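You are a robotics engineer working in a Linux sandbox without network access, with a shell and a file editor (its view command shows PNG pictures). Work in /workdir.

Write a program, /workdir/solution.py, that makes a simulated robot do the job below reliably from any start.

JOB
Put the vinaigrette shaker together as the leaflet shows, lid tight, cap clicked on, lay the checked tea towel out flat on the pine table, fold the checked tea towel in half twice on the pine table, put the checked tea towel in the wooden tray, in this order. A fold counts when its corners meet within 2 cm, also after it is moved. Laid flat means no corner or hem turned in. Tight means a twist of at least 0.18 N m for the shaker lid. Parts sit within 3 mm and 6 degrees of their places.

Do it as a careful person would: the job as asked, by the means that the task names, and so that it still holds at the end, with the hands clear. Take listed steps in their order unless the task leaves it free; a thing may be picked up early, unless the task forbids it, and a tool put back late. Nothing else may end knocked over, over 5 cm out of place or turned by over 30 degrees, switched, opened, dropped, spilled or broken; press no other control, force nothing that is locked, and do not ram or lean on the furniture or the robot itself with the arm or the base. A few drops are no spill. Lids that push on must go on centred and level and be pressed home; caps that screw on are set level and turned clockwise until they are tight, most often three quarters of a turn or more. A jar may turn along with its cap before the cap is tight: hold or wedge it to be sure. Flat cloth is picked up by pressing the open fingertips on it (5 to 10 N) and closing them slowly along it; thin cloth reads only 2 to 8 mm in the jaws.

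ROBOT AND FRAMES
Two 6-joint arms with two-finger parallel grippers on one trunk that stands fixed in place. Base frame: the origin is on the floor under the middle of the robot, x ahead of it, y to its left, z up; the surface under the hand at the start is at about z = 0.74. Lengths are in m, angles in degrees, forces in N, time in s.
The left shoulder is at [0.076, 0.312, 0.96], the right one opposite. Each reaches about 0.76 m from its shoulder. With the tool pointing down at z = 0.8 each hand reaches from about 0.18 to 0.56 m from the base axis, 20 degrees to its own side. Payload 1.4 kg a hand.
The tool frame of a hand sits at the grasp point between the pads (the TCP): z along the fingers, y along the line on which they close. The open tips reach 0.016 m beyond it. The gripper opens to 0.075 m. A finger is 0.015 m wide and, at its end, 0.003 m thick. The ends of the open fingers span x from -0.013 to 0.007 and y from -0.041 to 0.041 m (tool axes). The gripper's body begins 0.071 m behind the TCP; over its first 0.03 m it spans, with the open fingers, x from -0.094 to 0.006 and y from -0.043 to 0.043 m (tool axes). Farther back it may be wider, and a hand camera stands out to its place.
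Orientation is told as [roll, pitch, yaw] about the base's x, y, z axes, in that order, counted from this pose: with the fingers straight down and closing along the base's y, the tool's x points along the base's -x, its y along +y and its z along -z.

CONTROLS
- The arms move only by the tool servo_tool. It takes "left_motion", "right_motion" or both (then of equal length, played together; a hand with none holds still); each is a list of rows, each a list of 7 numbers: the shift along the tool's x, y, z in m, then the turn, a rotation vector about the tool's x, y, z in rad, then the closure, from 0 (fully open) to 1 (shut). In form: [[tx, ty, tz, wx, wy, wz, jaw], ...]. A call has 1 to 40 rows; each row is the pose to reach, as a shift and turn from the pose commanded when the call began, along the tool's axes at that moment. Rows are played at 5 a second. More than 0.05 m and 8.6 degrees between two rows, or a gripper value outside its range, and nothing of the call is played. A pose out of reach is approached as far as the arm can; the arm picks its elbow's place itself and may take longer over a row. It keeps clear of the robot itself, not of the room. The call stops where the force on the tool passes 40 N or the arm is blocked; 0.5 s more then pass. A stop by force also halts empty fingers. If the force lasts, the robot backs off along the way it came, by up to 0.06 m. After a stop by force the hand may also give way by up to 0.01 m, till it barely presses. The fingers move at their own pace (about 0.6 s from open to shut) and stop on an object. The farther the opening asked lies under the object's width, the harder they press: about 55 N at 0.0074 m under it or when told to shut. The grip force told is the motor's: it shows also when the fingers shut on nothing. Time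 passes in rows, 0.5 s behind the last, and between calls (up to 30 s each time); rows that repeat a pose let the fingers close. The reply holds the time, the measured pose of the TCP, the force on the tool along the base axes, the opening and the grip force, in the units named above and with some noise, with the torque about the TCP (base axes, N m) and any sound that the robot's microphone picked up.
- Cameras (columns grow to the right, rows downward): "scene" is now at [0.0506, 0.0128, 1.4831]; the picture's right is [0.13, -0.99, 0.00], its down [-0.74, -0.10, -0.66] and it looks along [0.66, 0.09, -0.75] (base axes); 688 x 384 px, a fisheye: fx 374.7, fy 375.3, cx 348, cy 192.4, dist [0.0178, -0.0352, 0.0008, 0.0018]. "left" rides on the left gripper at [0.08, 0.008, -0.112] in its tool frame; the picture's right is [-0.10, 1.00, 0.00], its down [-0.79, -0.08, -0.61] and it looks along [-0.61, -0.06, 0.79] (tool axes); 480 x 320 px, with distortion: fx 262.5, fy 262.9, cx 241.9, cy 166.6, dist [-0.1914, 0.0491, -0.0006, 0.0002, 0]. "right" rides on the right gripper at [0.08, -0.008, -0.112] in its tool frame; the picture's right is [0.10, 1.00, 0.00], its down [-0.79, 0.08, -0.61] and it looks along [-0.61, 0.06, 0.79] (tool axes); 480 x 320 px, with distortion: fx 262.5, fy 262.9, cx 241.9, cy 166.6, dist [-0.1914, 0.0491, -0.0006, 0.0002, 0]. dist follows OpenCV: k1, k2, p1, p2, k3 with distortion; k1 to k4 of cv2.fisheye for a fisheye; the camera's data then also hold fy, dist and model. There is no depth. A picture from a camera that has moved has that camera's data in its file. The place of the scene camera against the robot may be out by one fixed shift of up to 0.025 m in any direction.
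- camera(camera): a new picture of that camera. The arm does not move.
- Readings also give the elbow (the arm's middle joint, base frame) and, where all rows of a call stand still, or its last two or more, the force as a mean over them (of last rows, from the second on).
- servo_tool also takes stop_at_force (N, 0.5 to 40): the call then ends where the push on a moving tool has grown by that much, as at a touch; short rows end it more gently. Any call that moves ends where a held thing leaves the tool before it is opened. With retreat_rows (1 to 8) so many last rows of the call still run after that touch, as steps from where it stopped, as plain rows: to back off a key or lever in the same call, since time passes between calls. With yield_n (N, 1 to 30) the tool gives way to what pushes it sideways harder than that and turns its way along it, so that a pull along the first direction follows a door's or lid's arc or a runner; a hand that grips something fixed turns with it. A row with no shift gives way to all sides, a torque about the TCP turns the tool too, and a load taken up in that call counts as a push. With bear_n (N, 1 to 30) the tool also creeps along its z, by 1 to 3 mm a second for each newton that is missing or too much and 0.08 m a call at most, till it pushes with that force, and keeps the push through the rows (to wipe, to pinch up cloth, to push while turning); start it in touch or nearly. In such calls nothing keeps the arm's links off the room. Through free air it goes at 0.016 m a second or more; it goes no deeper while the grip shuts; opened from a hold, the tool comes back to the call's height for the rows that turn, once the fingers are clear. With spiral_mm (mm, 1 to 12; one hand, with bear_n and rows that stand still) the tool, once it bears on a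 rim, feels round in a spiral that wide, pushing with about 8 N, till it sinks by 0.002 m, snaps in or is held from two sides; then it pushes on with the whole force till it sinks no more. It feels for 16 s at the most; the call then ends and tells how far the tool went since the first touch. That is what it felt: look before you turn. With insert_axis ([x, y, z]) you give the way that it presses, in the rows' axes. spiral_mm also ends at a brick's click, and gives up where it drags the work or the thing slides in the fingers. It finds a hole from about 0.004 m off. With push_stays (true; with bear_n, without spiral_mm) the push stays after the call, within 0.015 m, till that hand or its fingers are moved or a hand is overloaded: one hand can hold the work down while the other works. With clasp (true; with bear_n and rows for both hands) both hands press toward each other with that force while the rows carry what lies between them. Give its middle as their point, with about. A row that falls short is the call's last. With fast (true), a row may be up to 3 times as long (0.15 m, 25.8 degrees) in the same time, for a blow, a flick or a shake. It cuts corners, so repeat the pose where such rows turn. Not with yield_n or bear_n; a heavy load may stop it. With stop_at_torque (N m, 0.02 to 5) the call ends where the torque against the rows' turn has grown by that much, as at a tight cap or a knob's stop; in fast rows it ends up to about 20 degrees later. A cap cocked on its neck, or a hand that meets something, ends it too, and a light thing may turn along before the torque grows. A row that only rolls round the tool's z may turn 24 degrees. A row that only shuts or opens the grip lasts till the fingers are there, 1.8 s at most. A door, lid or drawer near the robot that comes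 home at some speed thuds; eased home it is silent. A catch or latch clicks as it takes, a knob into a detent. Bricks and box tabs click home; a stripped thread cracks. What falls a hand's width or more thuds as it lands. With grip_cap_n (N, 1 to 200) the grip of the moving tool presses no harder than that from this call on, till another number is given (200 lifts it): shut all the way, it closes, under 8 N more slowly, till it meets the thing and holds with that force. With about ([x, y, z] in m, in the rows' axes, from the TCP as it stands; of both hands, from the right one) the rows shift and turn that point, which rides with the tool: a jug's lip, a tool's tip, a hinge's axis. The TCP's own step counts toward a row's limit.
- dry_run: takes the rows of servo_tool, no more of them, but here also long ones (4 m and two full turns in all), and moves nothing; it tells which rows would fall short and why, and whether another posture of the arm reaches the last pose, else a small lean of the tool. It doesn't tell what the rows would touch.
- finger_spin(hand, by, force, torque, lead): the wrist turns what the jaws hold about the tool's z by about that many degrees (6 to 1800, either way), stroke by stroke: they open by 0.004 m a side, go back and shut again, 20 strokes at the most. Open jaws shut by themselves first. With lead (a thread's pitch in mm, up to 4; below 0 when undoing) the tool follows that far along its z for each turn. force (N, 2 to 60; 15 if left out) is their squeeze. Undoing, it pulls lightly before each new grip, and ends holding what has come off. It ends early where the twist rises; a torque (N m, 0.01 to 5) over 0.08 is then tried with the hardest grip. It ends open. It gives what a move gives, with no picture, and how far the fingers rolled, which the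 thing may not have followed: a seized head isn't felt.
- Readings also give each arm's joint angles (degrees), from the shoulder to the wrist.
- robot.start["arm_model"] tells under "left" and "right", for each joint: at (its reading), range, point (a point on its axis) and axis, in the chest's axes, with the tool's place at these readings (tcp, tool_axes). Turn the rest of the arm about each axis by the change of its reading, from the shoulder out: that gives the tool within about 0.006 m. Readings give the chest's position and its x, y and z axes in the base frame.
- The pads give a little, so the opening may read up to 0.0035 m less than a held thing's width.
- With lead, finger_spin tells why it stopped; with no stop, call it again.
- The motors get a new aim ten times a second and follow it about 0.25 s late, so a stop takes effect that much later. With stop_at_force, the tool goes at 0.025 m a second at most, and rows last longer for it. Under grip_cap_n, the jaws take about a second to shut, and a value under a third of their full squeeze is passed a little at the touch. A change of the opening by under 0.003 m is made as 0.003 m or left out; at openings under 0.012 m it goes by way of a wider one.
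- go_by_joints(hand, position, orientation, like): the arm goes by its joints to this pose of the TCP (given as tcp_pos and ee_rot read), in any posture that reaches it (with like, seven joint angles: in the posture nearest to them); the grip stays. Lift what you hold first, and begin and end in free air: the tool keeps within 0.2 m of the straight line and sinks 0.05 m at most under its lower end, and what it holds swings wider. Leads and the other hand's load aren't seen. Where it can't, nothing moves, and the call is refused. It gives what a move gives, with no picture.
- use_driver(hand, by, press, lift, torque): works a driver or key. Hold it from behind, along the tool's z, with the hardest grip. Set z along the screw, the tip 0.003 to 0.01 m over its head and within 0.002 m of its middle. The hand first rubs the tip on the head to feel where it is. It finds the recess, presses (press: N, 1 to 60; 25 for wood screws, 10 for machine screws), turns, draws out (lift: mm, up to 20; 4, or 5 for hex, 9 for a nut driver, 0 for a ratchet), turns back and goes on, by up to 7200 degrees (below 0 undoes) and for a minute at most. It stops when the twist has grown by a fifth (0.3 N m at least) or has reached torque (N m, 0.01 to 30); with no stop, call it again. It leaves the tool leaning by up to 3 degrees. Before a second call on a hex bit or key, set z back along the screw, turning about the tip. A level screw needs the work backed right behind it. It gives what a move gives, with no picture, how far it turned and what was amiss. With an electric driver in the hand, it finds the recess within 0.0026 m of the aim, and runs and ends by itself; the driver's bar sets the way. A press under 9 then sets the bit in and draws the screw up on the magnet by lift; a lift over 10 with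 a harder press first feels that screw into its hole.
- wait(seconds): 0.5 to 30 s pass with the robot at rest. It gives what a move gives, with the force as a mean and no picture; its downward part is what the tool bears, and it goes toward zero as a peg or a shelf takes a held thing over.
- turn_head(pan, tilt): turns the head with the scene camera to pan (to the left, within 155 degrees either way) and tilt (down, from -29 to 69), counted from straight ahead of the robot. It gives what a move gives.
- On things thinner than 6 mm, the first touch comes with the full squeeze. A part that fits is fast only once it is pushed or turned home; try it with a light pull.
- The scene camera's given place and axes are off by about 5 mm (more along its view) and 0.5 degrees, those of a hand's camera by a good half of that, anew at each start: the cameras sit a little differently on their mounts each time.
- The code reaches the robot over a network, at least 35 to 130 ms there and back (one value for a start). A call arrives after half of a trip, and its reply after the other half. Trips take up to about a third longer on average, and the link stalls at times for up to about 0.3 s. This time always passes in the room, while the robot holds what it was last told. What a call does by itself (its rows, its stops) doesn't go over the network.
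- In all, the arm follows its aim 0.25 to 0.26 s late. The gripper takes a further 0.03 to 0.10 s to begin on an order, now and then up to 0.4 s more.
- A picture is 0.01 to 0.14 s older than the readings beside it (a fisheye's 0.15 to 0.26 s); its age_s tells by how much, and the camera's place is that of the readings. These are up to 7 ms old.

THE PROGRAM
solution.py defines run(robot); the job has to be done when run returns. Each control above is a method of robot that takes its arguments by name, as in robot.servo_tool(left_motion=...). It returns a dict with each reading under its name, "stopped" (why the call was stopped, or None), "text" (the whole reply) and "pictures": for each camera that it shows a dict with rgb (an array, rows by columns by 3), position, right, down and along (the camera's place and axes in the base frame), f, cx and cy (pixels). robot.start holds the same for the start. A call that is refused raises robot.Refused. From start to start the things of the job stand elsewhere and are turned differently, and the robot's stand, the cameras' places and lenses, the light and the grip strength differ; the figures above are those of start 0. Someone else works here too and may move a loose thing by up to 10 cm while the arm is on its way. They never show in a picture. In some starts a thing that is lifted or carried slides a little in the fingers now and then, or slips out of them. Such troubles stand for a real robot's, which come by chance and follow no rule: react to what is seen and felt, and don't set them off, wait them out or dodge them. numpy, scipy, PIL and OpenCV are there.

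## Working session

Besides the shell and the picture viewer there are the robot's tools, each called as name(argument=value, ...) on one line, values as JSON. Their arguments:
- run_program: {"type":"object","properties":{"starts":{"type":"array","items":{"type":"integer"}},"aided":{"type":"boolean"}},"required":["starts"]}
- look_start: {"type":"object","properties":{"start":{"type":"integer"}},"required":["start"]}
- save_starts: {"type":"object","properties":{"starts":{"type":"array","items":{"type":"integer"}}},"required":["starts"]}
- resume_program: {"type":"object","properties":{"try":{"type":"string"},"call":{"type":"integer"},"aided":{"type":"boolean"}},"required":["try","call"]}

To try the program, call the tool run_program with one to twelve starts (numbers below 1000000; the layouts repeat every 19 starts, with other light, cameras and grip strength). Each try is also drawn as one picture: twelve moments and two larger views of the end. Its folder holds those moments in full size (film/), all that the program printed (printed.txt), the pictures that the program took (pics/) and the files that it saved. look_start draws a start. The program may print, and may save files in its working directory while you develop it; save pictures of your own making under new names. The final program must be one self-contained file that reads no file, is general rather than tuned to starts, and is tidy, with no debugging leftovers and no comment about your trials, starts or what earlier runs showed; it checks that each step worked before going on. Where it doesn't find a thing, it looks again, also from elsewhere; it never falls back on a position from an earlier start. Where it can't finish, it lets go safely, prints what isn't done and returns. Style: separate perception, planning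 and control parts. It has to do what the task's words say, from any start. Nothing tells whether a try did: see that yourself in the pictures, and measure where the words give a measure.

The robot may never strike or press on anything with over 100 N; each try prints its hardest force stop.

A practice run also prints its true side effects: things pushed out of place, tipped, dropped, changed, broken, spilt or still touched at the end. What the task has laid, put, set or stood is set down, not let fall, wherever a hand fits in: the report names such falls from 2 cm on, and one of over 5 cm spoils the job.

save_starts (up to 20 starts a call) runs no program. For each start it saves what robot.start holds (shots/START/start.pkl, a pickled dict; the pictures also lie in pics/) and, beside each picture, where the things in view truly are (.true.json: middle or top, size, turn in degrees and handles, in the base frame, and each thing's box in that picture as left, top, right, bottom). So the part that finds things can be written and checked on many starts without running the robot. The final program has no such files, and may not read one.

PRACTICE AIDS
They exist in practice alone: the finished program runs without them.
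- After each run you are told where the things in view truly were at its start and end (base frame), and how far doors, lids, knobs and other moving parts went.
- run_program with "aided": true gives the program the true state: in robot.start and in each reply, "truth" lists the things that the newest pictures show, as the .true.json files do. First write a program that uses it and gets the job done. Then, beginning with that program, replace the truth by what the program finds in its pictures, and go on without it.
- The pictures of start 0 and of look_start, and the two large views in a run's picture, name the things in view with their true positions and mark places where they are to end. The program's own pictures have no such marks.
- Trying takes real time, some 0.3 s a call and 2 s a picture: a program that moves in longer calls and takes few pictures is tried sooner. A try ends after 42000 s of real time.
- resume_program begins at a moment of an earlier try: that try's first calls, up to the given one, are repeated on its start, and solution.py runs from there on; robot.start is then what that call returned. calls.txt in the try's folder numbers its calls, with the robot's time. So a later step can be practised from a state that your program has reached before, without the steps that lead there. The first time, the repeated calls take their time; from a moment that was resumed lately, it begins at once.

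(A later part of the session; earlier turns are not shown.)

```bash
cd /workdir/dev; cat src/52_shaker.py; cat x14.py; cat xg.py; cat fk.py; cat v9.py; cat ed.py
```

```text
def holds(arm, kind):
    return 1.6 * kind.radius - 0.003 < arm.opening < 2 * kind.radius + 0.004


class PartHandler:
    """Finds, carries and sets down the shaker's parts with the left hand."""

    def __init__(self, rig, layout, views):
        self.rig, self.arm, self.layout = rig, rig.left, layout
        self.parts = find_parts((BOTTLE, STRAINER, LID, CAP), views, layout)
        self.held = None

    def room(self, *without):
        return Room(self.layout, [part for kind, part in self.parts.items() if kind not in without])

    def shot(self):
        return Cues(self.rig.look(self.arm), self.layout)

    def shots_of(self, part):
        shots = []
        for pose in close_viewpoints(self.arm, part, self.room()):
            self.rig.travel(self.arm, pose, hold=3, gap=WIDEST)
            shots.append(self.shot())
        return shots

    def search(self, kind):
        """Looks for a part all over the table, then from other places."""
        views = []
        for wide in (False, True):
            for pose in search_viewpoints(self.arm, self.layout.board, wide):
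                self.rig.travel(self.arm, pose, hold=3)
                views.append(self.rig.look(self.arm))
            park(self.rig, self.arm)
            views.append(self.rig.look())
            others = [part for part in self.parts.values() if part.pose.p[2] < TABLE + 0.05]
            found = find_parts([kind], views, self.layout, others)
            if found:
                return found[kind]
        raise Trouble(f"the {kind.name} is not to be found")

    def locate(self, kind):
        """Measures a loose part from close by, and searches for it if it is not where it was."""
        for _ in range(3):
            part = self.parts.pop(kind, None) or self.search(kind)
            part, support = fit_either_way(part, self.shots_of(part), self.layout.board)
            trace("located", kind.name, support, part.middle, part.tilt, verdict(part))  #DBG
            if support > kind.doubt:
                self.parts[kind] = part
                return part
        raise Trouble(f"the {kind.name} cannot be made out")

    def grasp(self, kind, pose):
        """Takes hold of a part with the tool at this pose, after a last look at it."""
        rig, arm, part = self.rig, self.arm, self.parts[kind]
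        if pose is None:
            raise Trouble(f"there is no way to take the {kind.name}")
        rig.travel(arm, pose.raised(0.04), hold=3, gap=gap_for(kind))
        spread = vec(4, 4, 4 if part.tilt > 60 else 2 if kind is SHAKER else 0.5, 1, 1)
        seen, support = fit_part(part, [self.shot()], spread, (8, 5, 3, 2))
        shift = at_height(seen.middle - part.middle, 0)
        trace("last look", support, (seen.middle - part.middle) * 1000)  #DBG
        if support < 0.7 * kind.doubt or norm(shift) > 0.01:
            raise Trouble(f"the {kind.name} is no longer where it was")
        pose = pose.shifted(shift)
        rig.straight({arm: pose.raised(0.006)}, pace=0.012)
        rig.settle({arm: pose.raised(0.006)}, within=0.0025)
        rig.straight({arm: pose}, least=3)
        grip = arm.pose.inverse().then(part.pose.shifted(shift))
        rig.grip([arm], 0, hold=7, grip_cap_n=GRASPS[kind].force)
        trace("gripped", arm.opening, (arm.pose.p - pose.p) * 1000)  #DBG
        if not holds(arm, kind):
            self.let_go(kind)
            raise Trouble(f"the {kind.name} is not in the fingers as it should be")
        self.held = Part(kind, centred(grip, kind))
        del self.parts[kind]

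    def pick(self, kind, pose):
        self.grasp(kind, pose)
        self.rig.straight({self.arm: self.arm.target.raised(0.04)}, pace=0.012)

    def in_hand(self, hand=None):
        return Part(self.held.kind, (hand or self.arm.pose).then(self.held.pose))

    def measure_held(self, shot):
        """Brings the place of the held part in the fingers up to date."""
        part = self.in_hand(shot.view.hand)
        seen, support = fit_held(part, shot)
        trace("held", support, shot.view.hand.to_local(seen.middle) * 1000, angle_between(seen.axis, part.axis), verdict(seen))  #DBG
        if support > 0.7 * part.kind.doubt:
            self.held = Part(part.kind, shot.view.hand.inverse().then(seen.pose))

    def carry(self, goal, target=None, roll=None):
        """Brings the held part over its goal, which lies on the part `target` if one is given.

        Looks at both there and returns the tool's pose that sets it down.
        """
        kind, room = self.held.kind, self.room(target.kind) if target else self.room()
        for rise in (0.06 if target else 0.03, None):
            pose = plan_placing(self.arm, self.held.pose, goal, room, roll)
            if pose is None:
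                raise Trouble(f"there is no way to set the {kind.name} down")
            if rise is None:
                return pose
            roll = self.arm.joints_for(pose)[5]
            self.rig.travel(self.arm, overhead(self.arm, pose, pose.p[2] + rise), hold=3)
            shot = self.shot()
            self.measure_held(shot)
            if target:
                shot.hide(self.in_hand(shot.view.hand))
                seen, support = fit_part(target, [shot], vec(3, 3, 0.3, 0.1, 0.1), (8, 5, 3, 2))
                shift = at_height(seen.middle - target.middle, 0)
                trace("target", support, shift * 1000, verdict(seen))  #DBG
                if support < 0.6 * target.kind.doubt or norm(shift) > 0.01:
                    raise Trouble(f"the {target.kind.name} is no longer where it was")
                goal = Part(kind, goal.pose.shifted(shift))

    def lower(self, pose, force, above=0.012):
        """Goes down through a pose till the tool bears on something. Returns its height over the pose."""
        rig, arm = self.rig, self.arm
        rig.straight({arm: pose.raised(above)}, pace=0.012)
        rig.settle({arm: pose.raised(above)})
        for height in np.arange(above - 0.004, -0.02, -0.004):
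            rig.straight({arm: pose.raised(height)}, pace=0.004, free=False)
            if arm.force[2] > force:
                break
        trace("lowered", (arm.pose.p - pose.p) * 1000, arm.force)  #DBG
        return arm.pose.p[2] - pose.p[2]

    def push(self, force):
        """Presses straight down from where the tool bears."""
        arm = self.arm
        here = arm.target.raised(arm.pose.p[2] - arm.target.p[2]) if not arm.load.any() else arm.target
        self.rig.follow({arm: [here]}, push={arm: -UP * force}, least=4)
        trace("pushed", (arm.pose.p - here.p) * 1000, arm.force)  #DBG

    def slip_on(self, pose, above):
        """Lowers the held part over a neck; where it catches on the rim, tries a little aside."""
        for ahead, aside in ((0, 0), (1, 0), (-1, 0), (0, 1), (0, -1)):
            shift = at_height(pose.R @ vec(ahead, aside, 0), 0) * 0.0025
            if self.lower(pose.shifted(shift), 5, above) < 0.006:
                return
        raise Trouble(f"the {self.held.kind.name} catches on the rim")

    def let_go(self, kind):
        rig, arm = self.rig, self.arm
        if self.held:
            self.parts[kind], self.held = self.in_hand(), None
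        rig.relax(arm)
        rig.grip([arm], gap_for(kind), rows=3)
        rig.straight({arm: leant_into_reach(arm, arm.target.backed(0.03).raised(0.015), 1) or arm.target}, pace=0.012)

    def put(self, goal):
        """Sets the held part down on the table or the board."""
        self.lower(self.carry(goal), 4)
        self.let_go(goal.kind)
        self.parts[goal.kind] = goal


class ShakerJob(PartHandler):
    """Assembles the shaker; the right hand holds the bottle for the last twist."""

    TIGHT = 0.28

    def steps(self):
        return [("stand the bottle up", self.stand_bottle), ("put the strainer in", self.insert_strainer),
                ("put the lid on", self.start_lid), ("tighten the lid", self.tighten_lid),
                ("click the cap on", self.fit_cap)]

    def free_hands(self):
        """Sets down whatever is held, so that a step can be begun again."""
        rig, arm = self.rig, self.arm
        if rig.right.gap < WIDEST:
            self.release_bottle()
        if self.held and holds(arm, self.held.kind):
            rig.travel(arm, overhead(arm, arm.target))
            self.put(standing(self.held.kind, plan_site(arm, self.room(), self.in_hand())))
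        self.held = None
        rig.grip([arm], WIDEST)
        rig.travel(arm, parking(arm))

    def stand_bottle(self):
        bottle = self.locate(BOTTLE)
        room = self.room(BOTTLE)
        site = plan_site(self.arm, room, bottle)
        if bottle.tilt > 60 and plan_raising(self.arm, bottle, site, room) is None:
            grasp, pose = plan_relaying(self.arm, bottle, site, room) or (None, None)
            self.pick(BOTTLE, grasp)
            self.rig.travel(self.arm, pose.raised(0.03))
            self.lower(pose, 4)
            self.let_go(BOTTLE)
            bottle = self.locate(BOTTLE)
        if bottle.tilt > 5 or norm(bottle.pose.p - site) > 0.02:
            self.pick(BOTTLE, plan_raising(self.arm, bottle, site, room) if bottle.tilt > 60
                      else plan_grasp(self.arm, bottle, room))
            self.put(standing(BOTTLE, site))

    def base(self, kind):
        """The bottle with what is on it so far, freshly measured."""
        base = self.locate(kind)
        if base.tilt > 5:
            raise Trouble(f"the {kind.name} does not stand")
        return base

    def join(self, base, part, whole):
        """Takes note that a part has become one with its base."""
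        del self.parts[base.kind], self.parts[part.kind]
        self.parts[whole] = standing(whole, at_height(part.pose.p, base.pose.p[2]))

    def bring(self, seat, target, roll=None):
        """Fetches a part and returns the tool's pose that seats it, with the part held over that."""
        part = self.locate(seat.kind)
        self.pick(seat.kind, plan_grasp(self.arm, part, self.room(seat.kind)))
        return self.carry(seat, target, roll)

    def inspect(self, seat):
        """The part that was fitted to this seat, with how far it lies off: sideways and upward."""
        self.parts.pop(seat.kind, None)
        part, support = fit_part(seat, self.shots_of(seat), vec(6, 6, 5, 10, 10))
        offset = part.middle - seat.middle
        trace("inspected", seat.kind.name, support, offset * 1000, part.tilt, verdict(part))  #DBG
        if support < 0.85 * seat.kind.doubt:
            raise Trouble(f"the {seat.kind.name} is not on the shaker")
        self.parts[seat.kind] = part
        return part, norm(offset[:2]), offset[2]

    def press(self, part, force, gap):
        """Presses a fitted part with the fingertips, one of them on its higher side."""
        arm = self.arm
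        out = arm.outward(part.top)
        yaw = out + wrap(bearing(part.axis) + 90 - out, 180) * (part.tilt > 3)
        pose = reaching(arm, part.top, yaw).backed(0.016)
        self.rig.travel(arm, pose.raised(0.025), gap=gap, grip_cap_n=10)
        self.lower(pose, 4)
        self.push(force)
        self.rig.relax(arm)
        self.rig.straight({arm: pose.raised(0.03)}, pace=0.012)

    def press_home(self, seat, forces, gap):
        for force in (*forces, None):
            part, aside, above = self.inspect(seat)
            if aside < 0.004 and above < 0.0018 and part.tilt < 5:
                return part
            if force is None or aside > 0.01:
                raise Trouble(f"the {seat.kind.name} does not go home")
            self.press(part, force, gap)

    def insert_strainer(self):
        bottle = self.base(BOTTLE)
        seat = standing(STRAINER, bottle.at(STRAINER_SEAT))
        self.lower(self.bring(seat, bottle), 5, above=0.017)
        self.let_go(STRAINER)
        self.join(bottle, self.press_home(seat, (14, 20, 25), 0.026), OPEN_SHAKER)

    def run_down(self):
        """One stroke of the held lid, pressed so that the bottle does not turn along."""
        rig, arm = self.rig, self.arm
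        self.push(18)
        z0 = arm.pose.p[2]  #DBG
        rig.follow({arm: screwing(arm, self.in_hand(arm.target).middle, 2 * STROKE) or [arm.target]}, push={arm: -UP * 18})
        trace("stroke", (arm.pose.p[2] - z0) * 1000, arm.q[5], arm.force, arm.torque)  #DBG
        self.let_go(self.held.kind)

    def start_lid(self):
        bottle = self.base(OPEN_SHAKER)
        seat = standing(LID, bottle.at(LID_SEAT + 1.5 * THREAD_PITCH))
        self.slip_on(self.bring(seat, bottle, -STROKE), 0.024)
        self.run_down()
        lid, _, above = self.inspect(seat)
        if above > 0.003 or lid.tilt > 6:
            raise Trouble("the lid sits cocked")
        self.join(bottle, lid, SHAKER)

    def take_by_lid(self):
        point = self.base(SHAKER).at(GRASPS[SHAKER].height + 0.002)
        self.grasp(SHAKER, screwing_grasp(self.arm, point))

    def tighten_lid(self):
        """Runs the lid down, then lifts the shaker to where the right hand can hold the bottle."""
        rig, left, right = self.rig, self.rig.left, self.rig.right
        self.take_by_lid()
        self.run_down()
        self.take_by_lid()
        rig.straight({left: left.target.raised(0.04)}, pace=0.012)
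        rig.travel(left, screwing_grasp(left, MEETING))
        hold = bottle_hold(right, self.in_hand())
        rig.follow({right: [hold.backed(0.07).raised(0.06), hold.backed(0.07)]}, gap=WIDEST)
        rig.straight({right: hold}, pace=0.015)
        rig.grip([right], 0, hold=7, grip_cap_n=40)
        trace("holding", right.opening, right.force, left.force, left.torque, right.torque)  #DBG
        if not holds(right, BOTTLE):
            raise Trouble("the right hand has not got hold of the bottle")
        tight = any(self.twist(regrip) for regrip in (False, True, True))
        self.release_bottle()
        self.put(standing(SHAKER, plan_stand(left, self.room())))
        if not tight:
            raise Trouble("the lid does not come tight")

    def twist(self, regrip):
        """Turns the lid in small steps against the right hand. Tells whether both felt it come tight."""
        rig, left, right = self.rig, self.rig.left, self.rig.right
        if regrip:
            rig.grip([left], WIDEST, rows=2)
            rig.follow({left: screwing(left, self.in_hand(left.target).middle, -STROKE - left.q[5])})
            rig.grip([left], 0, hold=7)
        idle = np.array([left.torque[2], -right.torque[2]])
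        while poses := screwing(left, self.in_hand(left.target).middle, 5):
            rig.follow({left: poses}, free=False)
            twist = np.array([left.torque[2], -right.torque[2]]) - idle
            trace("twist", left.q[5], twist, level=1 if twist.max() > 0.15 else 2)  #DBG
            if twist.min() > self.TIGHT:
                rig.follow({left: screwing(left, self.in_hand(left.target).middle, -4)}, free=False)
                return True
        return False

    def release_bottle(self):
        rig, right = self.rig, self.rig.right
        rig.grip([right], WIDEST, rows=3)
        rig.straight({right: right.target.backed(0.07)}, pace=0.015)
        rig.follow({right: [right.target.raised(0.06), parking(right)]})

    def fit_cap(self):
        shaker = self.base(SHAKER)
        seat = standing(CAP, shaker.at(CAP_SEAT))
        self.slip_on(self.bring(seat, shaker), 0.02)
        self.rig.sounds.clear()
        for force in (12, 18, 24, 30):
            clicked = self.clicked()
            self.push(force)
            if clicked:
                break
        self.let_go(CAP)
        cap, aside, above = self.inspect(seat)
        if aside < 0.004 and not self.clicked():
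            self.press(cap, 33, 0.0)
            cap, aside, above = self.inspect(seat)
        if aside > 0.004 or above > 0.003 and not self.clicked():
            raise Trouble("the cap does not go home")
        self.join(shaker, cap, SHAKER)

    def clicked(self):
        return any("snap" in sound or "click" in sound for sound in self.rig.sounds)
def shaker_first(robot):
    rig=Rig(robot); layout,views=calibrate(rig); job=ShakerJob(rig,layout,views)
    checkpoint('cal',rig,(layout,job.parts))
    for k,(name,step) in enumerate(job.steps()):
        for tries in range(3):
            try: step(); break
            except Trouble as t:
                trace('TROUBLE',name,t,level=0); job.free_hands()
        else: break
    park(rig); rig.look(); trace(truths()); checkpoint('done',rig,(layout,job.parts))
    return rig,layout,job.parts
def gaps():
    c=np.array(TRUTH['checked tea towel']['own_corners']); return 'sides',(norm(c-np.roll(c,-1,0))*1000).round(0),'diag',(norm(c[:2]-c[2:])*1000).round(0)
def box(job):
    cloth=job.survey(); (cx,cy),(w,h),a=cv2.minAreaRect(cloth.contour.astype(np.float32))
    if w<h: w,h,a=h,w,a+90
    return Slab(vec(cx,cy),wrap(a-90,180)+90,(w,h))
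def across(job,arm,point,yaw,inward,gap):
    for s in (0,0.006,0.012,0.018,0.024,0.03):
        pose=plan_pinch(arm,point+heading(inward)*s,[(0,yaw),(0,yaw+180)],job.room,gap)
        if pose: break
    trace('across',s); job.pinch(arm,pose,inward,gap)
def fold1(job):
    rig=job.rig; S=job.spread; cloth=job.survey(); trace('laid',towel_truth(),*gaps(),level=0); near={}; far={}
    for arm in rig.arms:
        for d,u in ((near,-1),(far,1)):
            g=Corner(S.at(u*S.size[0]/2,arm.side*S.size[1]/2),heading(S.yaw-arm.side*(90+45*u)))
            c=cloth.corner_near(g,0.07) or cloth.tip_toward(-g.inward); c.inward=g.inward
            d[arm]=c
    for arm in rig.arms:
        for d,facing in ((near,False),(far,True)):
            try: d[arm]=replace(job.find_corner(arm,d[arm],facing),inward=d[arm].inward)
            except Trouble as t: trace(t)
        job.pinch_corner(arm,far[arm],True)
    checkpoint('far',rig,(job.layout,job.parts,S,near,far,list(job.grips.values())))
    job.carry({arm:[(p,None) for p in arch(at_height(far[arm].tip+INSET*far[arm].inward,TABLE+0.015),at_height(near[arm].tip+INSET*near[arm].inward,TABLE+0.015))] for arm in rig.arms},pace=0.02)
    rig.look(); trace(towel_truth(),[fingertips(a)-near[a].tip for a in rig.arms])
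    job.release(*rig.arms); job.withdraw()
def fold2(job,variant):
    R=job.rig.right; B=box(job); trace('fold1',towel_truth(),*gaps(),B,level=0); checkpoint('fold1',job.rig,(job.layout,job.parts,job.spread)); l=B.size[0]/2
    if variant==0:
        across(job,R,B.at(-l+0.008,0),B.yaw-90,B.yaw,0.05)
        job.carry({R:[(p,None) for p in arch(B.at(-l+0.012,0,TABLE+0.02),B.at(l-0.012,0,TABLE+0.02))]},pace=0.02)
    else:
        across(job,R,B.at(0,0),B.yaw-90,B.yaw,0.06); way=laying(l)
        job.carry({R:[(B.at(0,0,way[0][1]+0.02),None),(B.at(0.17,0,way[0][1]+0.02),None)]},pace=0.018,hold=5); job.rig.look(); trace('hang',towel_truth())
        job.carry({R:[(B.at(0.17-d*1.2,0,z),None) for d,z in way[1:]]+[(B.at(-0.16,0,TABLE+0.012),None)]},pace=0.02)
    job.rig.look(); trace(towel_truth()); job.release(R); job.withdraw(R)
def stow(job,variant,end):
    """end: +1 the left end, -1 the right one"""
    R=job.rig.right; B=box(job); trace('fold2',towel_truth(),*gaps(),B,level=0); checkpoint('fold2',job.rig,(job.layout,job.parts,job.spread)); l=B.size[0]; T=job.layout.tray
    across(job,R,B.at(end*(l/2-0.01),0),B.yaw-90,B.yaw+90+90*end,0.055); way=laying(l)
    d=1 if variant==0 else -1; stop=d*(l/2-0.012); start=-d*(0.135 if variant==0 else 0.2); top=way[0][1]+0.04; inward=T.yaw+90+90*d
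    job.carry({R:[(B.at(end*l*0.1,0,TABLE+l*0.8),None),(B.at(-end*l*0.2,0,top),None),(T.at(start,0,top),inward)]},pace=0.018,hold=5); job.rig.look(); trace('hang',towel_truth())
    s=abs(stop-start)/l/1.04
    job.carry({R:[(T.at(start+d*a*s,0,z+0.008),None) for a,z in way[1:]]+[(T.at(stop,0,TABLE+0.018),None)]},pace=0.018)
    job.rig.look(); trace(towel_truth()); job.release(R,gap=0.035); job.withdraw(R); job.survey(); trace('stowed',towel_truth(),*gaps(),level=0)
def body(robot):
    rig,layout,parts=shaker_first(robot); job=TowelJob(rig,layout,parts.values()); job.parts=parts; L,R=rig.arms
    for tries in range(3):
        try:
            job.take_ends(); job.take_flaps(*job.lay_doubled(0.46)); job.take_hem(*job.lay_doubled(0.52)); job.lay_from_hem(); break
        except Trouble as t:
            trace('TROUBLE',t,level=0)
            if job.grips: job.put_down(*job.grips)
            job.withdraw()
    checkpoint('laid',rig,(layout,parts,job.spread))
    k=int(np.asarray(robot.start['pictures']['scene']['rgb']).sum())%4; trace('variant',k,level=0)
    fold1(job); fold2(job,min(k,1))
    stow(job,*[(1,-1),(1,-1),(0,-1),(0,1)][k])
def C(): return np.array(TRUTH['checked tea towel']['own_corners'])
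def mm(v): return (np.asarray(v)*1000).round(0).astype(int).tolist()
def corner_guess(S,u,side): return Corner(S.at(u*S.size[0]/2,side*S.size[1]/2),heading(S.yaw-side*(90+45*u)))
def peek(job,arm,point,yaw):
    job.rig.travel(arm,holding(arm,at_height(point,0.81)+heading(yaw)*0.01,yaw),height=0.81,hold=3,gap=WIDEST); return job.rig.look(arm)
def fold1(job,inset,turn,land,height,drag=0.04):
    rig=job.rig; S=job.spread; cloth=job.survey(); far={}; near={}; c0=C()
    for arm in rig.arms:
        for d,u in ((near,-1),(far,1)):
            g=corner_guess(S,u,arm.side); d[arm]=replace(cloth.corner_near(g,0.07) or cloth.tip_toward(-g.inward),inward=g.inward)
    for arm in rig.arms:
        far[arm]=replace(job.find_corner(arm,far[arm],True),inward=far[arm].inward)
        job.pinch_corner(arm,far[arm],True,inset[arm.side<0]); trace('moved',mm(C()-c0),'open',arm.opening,towel_held(arm),level=0); c0=C()
        if arm.side>0: job.carry({arm:[(arm.target.to_base(TIPS)+vec(0,-0.02,0),None)]},pace=0.01)
    ends={arm:near[arm].tip+heading(S.yaw)*drag+near[arm].inward*land[arm.side<0] for arm in rig.arms}
    half=S.size[0]/2-0.02
    def at(arm,angle):
        start=arm_start[arm]; share=min(angle/60,1); side=(ends[arm]-start)@heading(S.yaw+90)*(1-share)
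        return at_height(ends[arm]+heading(S.yaw)*half*(1+heading(angle)[0])-heading(S.yaw+90)*side,TABLE+0.004+0.95*half*heading(angle)[1])
    arm_start={arm:arm.target.to_base(TIPS) for arm in rig.arms}
    inward=lambda arm,a: S.yaw-arm.side*(135-turn[arm.side<0]*np.clip((a-45)/90,0,1))
    job.carry({arm:[(at(arm,a),inward(arm,a)) for a in (45,60,75,90,105,120,135,150)] for arm in rig.arms},pace=0.02,hold=3)
    for arm in rig.arms:
        guess=replace(near[arm],tip=near[arm].tip+heading(S.yaw)*drag); v=rig.look(arm)
        k=1 if arm.side>0 else 0; ends[arm]=at_height(C()[k],TABLE)+near[arm].inward*land[arm.side<0]
    rig.look(); c0=C()
    job.carry({arm:[(at_height(ends[arm],TABLE+height[arm.side<0]),None)] for arm in rig.arms},pace=0.012,hold=3)
    rig.look(); c=C(); trace('landed tips',[mm(fingertips(a)-c[k]) for a,k in zip(rig.arms,(1,0))],'corners',mm(c[2]-c[1]),mm(c[3]-c[0]),'tail moved',mm(c[:2]-c0[:2]),level=0)
    trace([a.force for a in rig.arms],[a.opening for a in rig.arms],level=0); job.release(*rig.arms); rig.look(); c=C(); trace('released',mm(c[2]-c[1]),mm(c[3]-c[0]),mm(c[:2]-c0[:2]),level=0)
    for arm,k in zip(rig.arms,(1,0)): peek(job,arm,c[k],-45*arm.side)
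    job.withdraw(); job.survey(); checkpoint('fold1',rig,(job.layout,job.parts,S))
def slide_tray(job):
    rig=job.rig; R=rig.right; T=job.layout.tray; p=T.at(0,-T.size[1]/2+0.003,TABLE+0.012); pose=tips_at(p,tool_axes(T.yaw))
    rig.travel(R,pose.raised(0.04),gap=0.04); rig.settle({R:pose.raised(0.04)},within=0.003); rig.straight({R:pose},pace=0.01); rig.grip([R],0,rows=4,hold=5,grip_cap_n=25); f=R.force
    rig.straight({R:pose.shifted(vec(0.02,0,0))},pace=0.005,free=False); rig.look(); trace('tray',R.opening,f,R.force,mm(R.pose.p-pose.p),TRUTH.get('wooden tray'),level=0)
    rig.straight({R:pose},pace=0.005,free=False); rig.grip([R],0.04,rows=3); rig.straight({R:pose.raised(0.05)})
def resume(robot):
    rig,(layout,parts,spread)=restore(robot,BLOB); job=TowelJob(rig,layout,parts.values()); job.parts=parts; job.spread=spread; return job
from fake import *
src=open('/tmp/x.py').read(); exec(src)
rig=FakeRig(sys.argv[1],sys.argv[2]); layout,parts,spread=rig.extra; job=TowelJob(rig,layout,parts.values()); job.parts=parts; job.spread=spread; rig.room=job.room
n=rig.L['states'][sys.argv[2]][0]; rig.view=[v for v in rig.L['views'] if v.fisheye and v.call<=n+1][-1]; sol_dev.TRUTH.update(rig.view.truth)
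resume=lambda r: job
if len(sys.argv)>3: exec(sys.argv[3])
import time; t0=time.time(); body(None); print(time.time()-t0,[l[10:] for l in sol_dev.LOG["lines"] if "carry" in l]); print("rows",rig.rows)
from env import *
import sys
def mark(v):
    im=np.ascontiguousarray(v.rgb).copy(); t=v.truth.get('checked tea towel')
    for k,c in enumerate(t['own_corners'] if t else []):
        p=v.project(np.array(c)).astype(int); cv2.circle(im,tuple(map(int,p)),2,(0,0,255),-1); cv2.putText(im,str(k),(int(p[0])+4,int(p[1])-4),0,0.45,(0,0,255),1)
    return im
if __name__=='__main__':
    ims=[]
    for a in sys.argv[1].split(','):
        r,lo,hi=a.split(':'); L=load_log(r); vs=[v for v in L['views'] if int(lo)<=v.call<=int(hi) and (not v.fisheye or len(sys.argv)>4)]; print([v.call for v in vs])
        ims+=[mark(v)[50:370,150:630] if v.fisheye else mark(v) for v in vs]
    show(ims,int(sys.argv[2]),float(sys.argv[3]))
def sub(f,a,b,n=1):
    f='/workdir/dev/src/'+f if '/' not in f else f
    s=open(f).read(); assert s.count(a)==n,(f,a,s.count(a)); open(f,'w').write(s.replace(a,b))
def cut(f,a,b,new):
    """replace from start of a up to (not including) b; b=None: to the end"""
    f='/workdir/dev/src/'+f if '/' not in f else f
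    s=open(f).read(); assert s.count(a)==1,(f,a,s.count(a)); i=s.index(a); j=len(s) if b is None else s.index(b,i+len(a)); open(f,'w').write(s[:i]+new+s[j:])
```

```bash
cd /workdir/dev; cat fake.py; cat env.py; cat > xj.py <<'EOF'
def C(): return np.array(TRUTH['checked tea towel']['own_corners'])
def mm(v): return (np.asarray(v)*1000).round(0).astype(int).tolist()
def resume(robot):
    rig,(layout,parts,spread)=restore(robot,BLOB); job=TowelJob(rig,layout,parts.values()); job.parts=parts; job.spread=spread; return job
def gaps():
    c=C(); return 'c1-c0',mm(c[1]-c[0]),'c2-c3',mm(c[2]-c[3]),'c3-c0',mm(c[3]-c[0]),'max',round(1000*norm(c[:,None]-c).max()),'open',TRUTH['checked tea towel']['lies_open'],'top',TRUTH['checked tea towel']['top_z']
def pair(job,stations,span,**o):
    job.carry({a:[(p+heading(way+90)*a.side*span/2,way-45*a.side) for p,way in stations] for a in job.rig.arms},**o)
def take_edge(job,way,order,inset):
    S=Sheet(job.survey(),way); trace('sheet',mm(S.size),S.yaw,level=0); tips={}
    for a in order:
        g=Corner(S.at(-S.size[0]/2,a.side*S.size[1]/2),heading(S.yaw-45*a.side))
        c=replace(job.find_corner(a,g,False),inward=g.inward); tips[a]=c.tip
        job.pinch_corner(a,c,False,inset); trace(a.name,'open',a.opening,'yaw',round(yaw_of(a.target)),'lean',round(angle_between(a.target.R[:,2],-UP)),[mm(d) for d in C()-fingertips(a) if norm(d)<0.06],level=0)
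    L,R=job.rig.arms
    return S,(fingertips(L)+fingertips(R))/2,norm(tips[L]-tips[R])-1.41*inset
def hang(job,S,mid,span,start,way,length):
    u=heading(S.yaw); turn=wrap(way-S.yaw); top=at_height(start,TABLE+length+0.02); over=at_height(mid+u*0.3*length,TABLE+0.6*length)
    pair(job,[(at_height(mid+u*0.02,TABLE+0.08),S.yaw),(over*0.7+top*0.3,S.yaw+turn*0.5),(top,way)],span,hold=8,pace=0.022); job.rig.look(); trace('hang',*gaps(),level=0)
def fold(job,way0,order,near,way,name,inset=0.016,drag=0.03,land=0.0,floor=0.006):
    rig=job.rig; S,mid,span=take_edge(job,way0,order,inset); length=S.size[0]*0.965-0.7*inset; u=heading(way)
    hang(job,S,mid,span,near-u*drag,way,length)
    st=[(-0.01,1.0),(0.1,0.92),(0.27,0.8),(0.5,0.63),(0.62,0.48),(0.5,0.47),(0.35,0.42),(0.2,0.33)]
    pair(job,[(at_height(near+u*(a*length-drag*max(1-2*a,0)*(k<3)),TABLE+h*length),way) for k,(a,h) in enumerate(st)]+[(at_height(near+u*0.05,TABLE+0.065),way)],span,pace=0.018,hold=3)
    ends={}
    for a in rig.arms:
        g=Corner(at_height(near+heading(way+90)*a.side*(span/2+0.7*inset),TABLE),heading(way-45*a.side))
        c=Cloth(rig.look(a),job.layout,patch(g.tip)).corner_near(g,0.05); trace('under',a.name,c and (mm(c.tip-g.tip),round(c.angle),towel_truth(c)),level=0)
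        ends[a]=(c or g).tip+g.inward*(inset-land)
    rig.look(); c0=C()
    job.carry({a:[(at_height(ends[a]+u*0.012,TABLE+0.03),None),(at_height(ends[a],TABLE+floor+job.sag[a]),None)] for a in rig.arms},pace=0.01,hold=3)
    rig.look(); trace('landed',*gaps(),'moved',[mm(d) for d in C()-c0 if norm(d)<0.03],[mm(fingertips(a)-ends[a]) for a in rig.arms],level=0)
    away(job,name)
def away(job,name):
    L,R=job.rig.arms; job.release(L,R,gap=0.03); job.withdraw(); job.survey(); trace(name,*gaps(),level=0); checkpoint(name,job.rig,(job.layout,job.parts,job.spread))
EOF
./mk.sh xj.py 030_start62 laid 'fold(job,-90,(R,L),vec(0.27,job.spread.centre[1]-0.02,0),0,"fold1")'; python3 - <<'EOF'
from env import *
L=load_log('030_start62'); n,s=L['states']['laid']; import pickle
arms,se,(layout,parts,spread)=unplain(pickle.loads(s)); print(spread,layout.board,layout.tray,[(k.name,p.pose.p) for k,p in parts.items()])
v=[v for v in L['views'] if v.fisheye and v.call<=n+1][-1]; print(v.truth['checked tea towel'])
EOF
python3 fk.py 030_start62 laid
```

```text
"""A kinematic stand-in that replays one scene picture, to catch plain errors in motion code."""
from env import *
class FakeRig(Rig):
    def __init__(s,run,cp='cal'):
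        s.L=load_log(run); st=unplain(pickle.loads(s.L['states'][cp][1])); s.arms,s.scene_error,s.extra=st; s.left,s.right=s.arms; s.sounds=[]; s.rows=0; sol_dev.RIG[0]=s; s.views=[]; s.room=None; s.worst=1
    def _servo(s,arms,motions,options):
        s.rows+=len(next(iter(motions.values())))
        for a in arms: a.q=a.goal.copy(); a.opening=max(a.gap,0.002); a.force=-a.load*1.2
        return False
    def play(s,tracks,**o):
        if s.room:
            for a,steps in tracks.items():
                for st in steps:
                    P=a.chain.true_pose(st.q,a.errors); c=s.room.distance(P.to_base(gripper_points(st.gap)))
                    if c<0.008: print('  close',a.name,P.p,round(c,3))
        return Rig.play(s,tracks,**o)
    def look(s,arm=None): return s.view
def guard_play(s,tracks,**o):
    n=len(next(iter(tracks.values()))); g=[arm_gap(s.arms,{a:a.chain.true_pose(tracks[a][k].q,a.errors) for a in tracks}) for k in range(n)]; b=[body_gap(a,st.q) for a in tracks for st in tracks[a]]
    if min(g)<0.028 or min(b)<0.003: print('  guard',round(min(g),3),np.argmin(g),n,round(min(b),3),[tracks[a][-1] and a.chain.forward(tracks[a][-1].q).p for a in tracks])
    return _play(s,tracks,**o)
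_play=FakeRig.play; FakeRig.play=guard_play
import sys; sys.path.insert(0,'/workdir/dev')
import build, mont, glob, json
open('/tmp/sol_dev.py','w').write(build.source(True)); sys.path.insert(0,'/tmp')
from sol_dev import *
import sol_dev
def show(ims,cols=2,scale=1.0,out='/workdir/view/a.png'): mont.mont([np.ascontiguousarray(i) for i in ims],out,cols,scale)
resume 030_start62 call 379
Slab(centre=array([ 0.4  , -0.045]), yaw=-4, size=(np.float64(0.3331124567227628), np.float64(0.4726561898927261))) Slab(centre=array([0.358, 0.293]), yaw=np.float64(-4.311711320179669), size=(0.24, 0.17)) Slab(centre=array([ 0.333, -0.434]), yaw=np.float64(-8.224681540081278), size=(0.305, 0.235)) [('shaker', array([0.387, 0.421, 0.74 ]))]
{'name': 'checked tea towel', 'centre': [0.413, -0.043, 0.742], 'corners': [[0.231, -0.281, 0.757], [0.566, -0.292, 0.741], [0.595, 0.202, 0.741], [0.252, 0.201, 0.742]], 'top_z': 0.76, 'own_corners': [[0.231, -0.281, 0.757], [0.252, 0.201, 0.742], [0.595, 0.202, 0.741], [0.566, -0.292, 0.741]], 'lies_open': 0.95}
[0] sheet [502, 365] -91.35
[0] right open 0.002 yaw -46 lean 8 [[-7, 12, -18]]
  guard 0.013 3 4 0.22 [array([0.578, 0.184, 0.781])]
  guard 0.007 3 4 0.216 [array([0.578, 0.184, 0.765])]
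  guard 0.007 0 2 0.216 [array([0.578, 0.184, 0.765])]
  guard 0.007 0 2 0.216 [array([0.578, 0.184, 0.765])]
  guard 0.01 0 2 0.218 [array([0.578, 0.184, 0.78 ])]
[0] left open 0.002 yaw -1 lean 24 [[12, 17, -21]]
  guard 0.016 0 36 0.028 [array([0.231, 0.108, 1.248]), array([ 0.231, -0.243,  1.219])]
[0] hang c1-c0 [21, 482, -15] c2-c3 [29, 494, 0] c3-c0 [335, -11, -16] max 605 open 0.95 top 0.76
[0] under left None
[0] under right None
[0] landed c1-c0 [21, 482, -15] c2-c3 [29, 494, 0] c3-c0 [335, -11, -16] max 605 open 0.95 top 0.76 moved [[0, 0, 0], [0, 0, 0], [0, 0, 0], [0, 0, 0]] [[0, 0, 10], [0, 0, 10]]
[0] fold1 c1-c0 [21, 482, -15] c2-c3 [29, 494, 0] c3-c0 [335, -11, -16] max 605 open 0.95 top 0.76
1.826097011566162 ['(0, 15) 0.03564', '(0, 0) 0.1365', '(0, 0) 0.1432']
rows 272
```

```bash
cd /workdir/dev; python3 - <<'EOF'
from ed import *
sub('/workdir/dev/xj.py',"    L,R=job.rig.arms\n    return S","        if a is order[0]: job.carry({a:[(a.target.to_base(TIPS),None)]},lean=30,hold=0)\n    L,R=job.rig.arms\n    return S")
sub('60_towel.py',"gap, 5, within","gap, 7, within")
EOF
./mk.sh xj.py 030_start62 laid 'fold(job,-90,(R,L),vec(0.27,job.spread.centre[1]-0.02,0),0,"fold1")';python3 fk.py 030_start62 laid | cut -c1-150
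```

```text
resume 030_start62 call 379
[0] sheet [502, 365] -91.35
[0] right open 0.002 yaw -46 lean 8 [[-7, 12, -18]]
[0] left open 0.002 yaw -136 lean 8 [[12, 17, -19]]
[0] hang c1-c0 [21, 482, -15] c2-c3 [29, 494, 0] c3-c0 [335, -11, -16] max 605 open 0.95 top 0.76
[0] under left None
[0] under right None
[0] landed c1-c0 [21, 482, -15] c2-c3 [29, 494, 0] c3-c0 [335, -11, -16] max 605 open 0.95 top 0.76 moved [[0, 0, 0], [0, 0, 0], [0, 0, 0], [0, 0, 0]]
[0] fold1 c1-c0 [21, 482, -15] c2-c3 [29, 494, 0] c3-c0 [335, -11, -16] max 605 open 0.95 top 0.76
1.8422882556915283 ['(30,) 0.2893', '(0, 15) 0.02997', '(0, 0) 0.07906', '(0, 0) 0.0783']
rows 289
```

resume_program(try="030_start62", call=379, aided=true)

```text
start 62: the program ran to its end; ended at 883 s after 36 calls; force stops 0; side effects: none; picture: runs/043_start62/film.png
truly, at the start (base frame, m): vinaigrette shaker middle [0.567, 0.199, 0.767], turned 81.0 degrees; strainer insert middle [0.406, 0.342, 0.754], turned -126.0 degrees; shaker lid middle [0.308, 0.396, 0.764], turned -136.0 degrees; spout cap middle [0.326, 0.236, 0.755], turned -21.0 degrees; checked tea towel middle [0.373, -0.029, 0.764], its own corners [[0.402, -0.084, 0.741], [0.246, 0.004, 0.741], [0.295, -0.092, 0.743], [0.57, -0.007, 0.741]], 16% lying open; pine table top [0.535, -0.05, 0.74], turned -90.0 degrees; linen tray top [0.336, -0.437, 0.745], turned -99.0 degrees; prep board middle [0.36, 0.296, 0.743], turned -94.0 degrees
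truly, at the end (base frame, m): vinaigrette shaker middle [0.387, 0.424, 0.8], turned 4.0 degrees; shaker lid middle [0.387, 0.424, 0.862], turned 98.0 degrees; spout cap middle [0.387, 0.424, 0.878], turned 9.0 degrees; checked tea towel middle [0.379, -0.046, 0.744], its own corners [[0.264, -0.209, 0.741], [0.252, -0.206, 0.743], [0.279, 0.094, 0.741], [0.292, 0.135, 0.752]], 47% lying open; pine table top [0.535, -0.05, 0.74], turned -90.0 degrees; linen tray top [0.336, -0.437, 0.745], turned -99.0 degrees; wooden tray middle [0.336, -0.437, 0.755], turned -99.0 degrees; prep board middle [0.36, 0.296, 0.743], turned -94.0 degrees
[380] sheet [502, 365] -91.34
[389] right open 0.002 yaw -46 lean 8 [[-14, 15, -3]]
[400] left open 0.0022 yaw -121 lean 0 [[6, 10, 5]]
[403] hang c1-c0 [-6, -9, 439] c2-c3 [27, -13, 419] c3-c0 [-52, 319, 31] max 545 open 0.06 top 1.255
[406] under left None
[407] under right ([-11, 23, 0], 85, 'c0 err [-5.  2. -6.]')
[410] landed c1-c0 [-2, -9, 1] c2-c3 [-21, -35, -7] c3-c0 [34, 339, 13] max 350 open 0.46 top 0.769 moved [[-3, 6, -5], [0, 4, 0]] [[-1, 2, 3], [-2, 1, 14]]
[415] fold1 c1-c0 [-12, 3, 2] c2-c3 [-13, -41, -11] c3-c0 [28, 344, 11] max 345 open 0.47 top 0.769
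real 249 calls 415
```

```bash
cd /workdir/dev; python3 v9.py 043_start62:402:415 3 1.0 s
```

```text
[403, 406, 407, 408, 410, 415]
```

View /workdir/view/a.png

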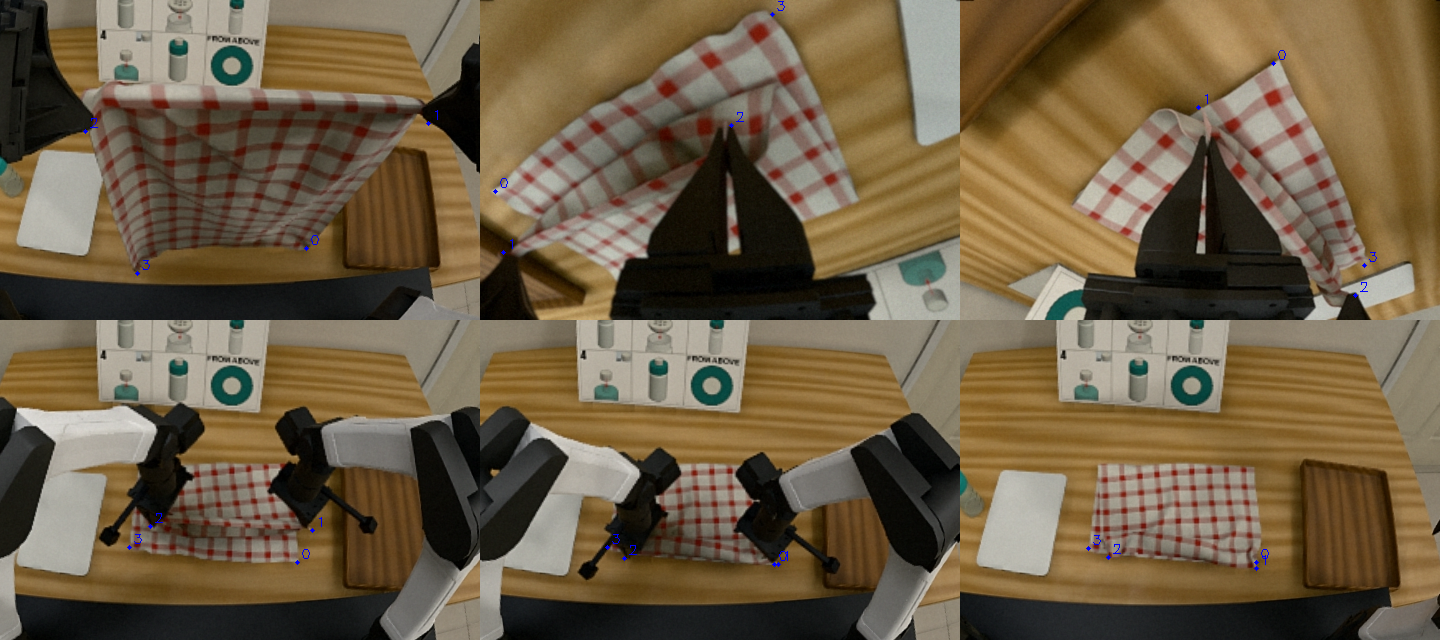

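```bash
cd /workdir/dev; python3 - <<'EOF'
from ed import *
f='/workdir/dev/xj.py'
sub(f,"norm(tips[L]-tips[R])-1.41*inset","S.size[1]*0.955-1.41*inset-0.004")
sub(f,"corner_near(g,0.05)","corner_near(g,0.08)")
sub(f,"patch(g.tip))","patch(g.tip,0.13))")
sub(f,"job.rig.look(); trace('hang',*gaps(),level=0)","""
    for k in range(4): job.rig.look(); trace('hang',mm(C()-top),level=0); job.rig.call('wait',seconds=0.6)
    trace([mm(fingertips(a)-top) for a in job.rig.arms],level=0)""")
sub(f,"floor+job.sag[a]","floor")
EOF
./mk.sh xj.py 030_start62 laid 'fold(job,-90,(R,L),vec(0.27,job.spread.centre[1]-0.02,0),0,"fold1")'
```

```text
resume 030_start62 call 379
```

resume_program(try="030_start62", call=379, aided=true)

```text
start 62: the program ran to its end; ended at 903 s after 45 calls; force stops 0; side effects: none; picture: runs/044_start62/film.png
truly, at the start (base frame, m): vinaigrette shaker middle [0.567, 0.199, 0.767], turned 81.0 degrees; strainer insert middle [0.406, 0.342, 0.754], turned -126.0 degrees; shaker lid middle [0.308, 0.396, 0.764], turned -136.0 degrees; spout cap middle [0.326, 0.236, 0.755], turned -21.0 degrees; checked tea towel middle [0.373, -0.029, 0.764], its own corners [[0.402, -0.084, 0.741], [0.246, 0.004, 0.741], [0.295, -0.092, 0.743], [0.57, -0.007, 0.741]], 16% lying open; pine table top [0.535, -0.05, 0.74], turned -90.0 degrees; linen tray top [0.336, -0.437, 0.745], turned -99.0 degrees; prep board middle [0.36, 0.296, 0.743], turned -94.0 degrees
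truly, at the end (base frame, m): vinaigrette shaker middle [0.387, 0.424, 0.8], turned 4.0 degrees; shaker lid middle [0.387, 0.424, 0.862], turned 98.0 degrees; spout cap middle [0.387, 0.424, 0.878], turned 9.0 degrees; checked tea towel middle [0.375, -0.052, 0.744], its own corners [[0.264, -0.224, 0.741], [0.246, -0.216, 0.749], [0.277, 0.106, 0.745], [0.277, 0.129, 0.75]], 48% lying open; pine table top [0.535, -0.05, 0.74], turned -90.0 degrees; linen tray top [0.336, -0.437, 0.745], turned -99.0 degrees; wooden tray middle [0.336, -0.437, 0.755], turned -99.0 degrees; prep board middle [0.36, 0.296, 0.743], turned -94.0 degrees
[380] sheet [502, 365] -91.34
[390] right open 0.002 yaw -46 lean 8 [[-3, 10, 13]]
[402] left open 0.002 yaw -121 lean 0 [[2, 6, 3]]
[405] hang [[-8, -157, -465], [-23, -172, -12], [-21, 152, -8], [-27, 181, -435]]
[407] hang [[-8, -157, -465], [-23, -172, -12], [-21, 152, -7], [-27, 181, -435]]
[409] hang [[-8, -157, -464], [-23, -172, -12], [-21, 151, -7], [-27, 181, -435]]
[411] hang [[-8, -157, -464], [-23, -172, -12], [-21, 151, -7], [-28, 181, -435]]
[412] [[-11, 151, -4], [5, -157, -1]]
[415] under left None
[416] under right ([-16, 21, 0], 86, 'c0 err [-6.  2. -6.]')
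[419] landed c1-c0 [-8, 6, 20] c2-c3 [-3, -25, -4] c3-c0 [20, 343, 11] max 344 open 0.46 top 0.767 moved [[-2, 3, -5], [-1, 2, -3]] [[-5, 0, 7], [-7, 6, 12]]
[424] fold1 c1-c0 [-18, 8, 8] c2-c3 [0, -23, -5] c3-c0 [13, 353, 9] max 353 open 0.48 top 0.77
real 289 calls 424
```

```bash
cd /workdir/dev; cat > /tmp/t.py <<'EOF'
from env import *
import v9
L=load_log('044_start62'); n,s=L['states']['fold1']; arms,se,(layout,parts,spread)=unplain(pickle.loads(s))
vs={v.call:v for v in L['views']}
ims=[v9.mark(vs[k]) for k in (415,416)]
for k in (415,416):
    v=vs[k]; c=np.array(v.truth['checked tea towel']['own_corners'])[3 if k==415 else 0]; g=patch(c,0.16); cl=Cloth(v,layout,g); im=v.from_above(v.rgb,g,CLOTH_LEVEL).copy()
    for p in g.cells(cl.contour).astype(int): im[p[0],p[1]]=(0,255,0)
    print([(x.tip.round(3),round(x.angle),round(bearing(x.inward))) for x in corners_of(cl.contour)],len(cl.corners),c); ims.append(cv2.copyMakeBorder(im[::-1,::-1],0,0,0,160,0))
v=vs[424]; g=Grid((0.2,0.52),(-0.29,0.19),0.001); ims.append(v.from_above(v.rgb,g,CLOTH_LEVEL)[::-1,::-1]); ims.append(v9.mark(vs[419])[50:370,150:630])
show(ims,3,1.0)
EOF
cp /tmp/t.py t1.py; python3 t1.py
```

```text
[(array([ 0.261, -0.035,  0.74 ]), 78, 39), (array([ 0.399, -0.035,  0.74 ]), 66, 147), (array([0.438, 0.009, 0.74 ]), 12, 145), (array([0.438, 0.067, 0.74 ]), 114, 147), (array([0.438, 0.127, 0.74 ]), 90, -135), (array([0.28 , 0.126, 0.74 ]), 102, -48)] 0 [0.279 0.125 0.755]
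[(array([ 0.254, -0.217,  0.74 ]), 85, 41), (array([ 0.419, -0.234,  0.74 ]), 94, 137), (array([ 0.419, -0.17 ,  0.74 ]), 103, -141), (array([ 0.419, -0.098,  0.74 ]), 13, -124), (array([ 0.367, -0.16 ,  0.74 ]), 59, 21), (array([ 0.367, -0.06 ,  0.74 ]), 66, -147), (array([ 0.26, -0.06,  0.74]), 93, -46)] 1 [ 0.26  -0.219  0.746]
```

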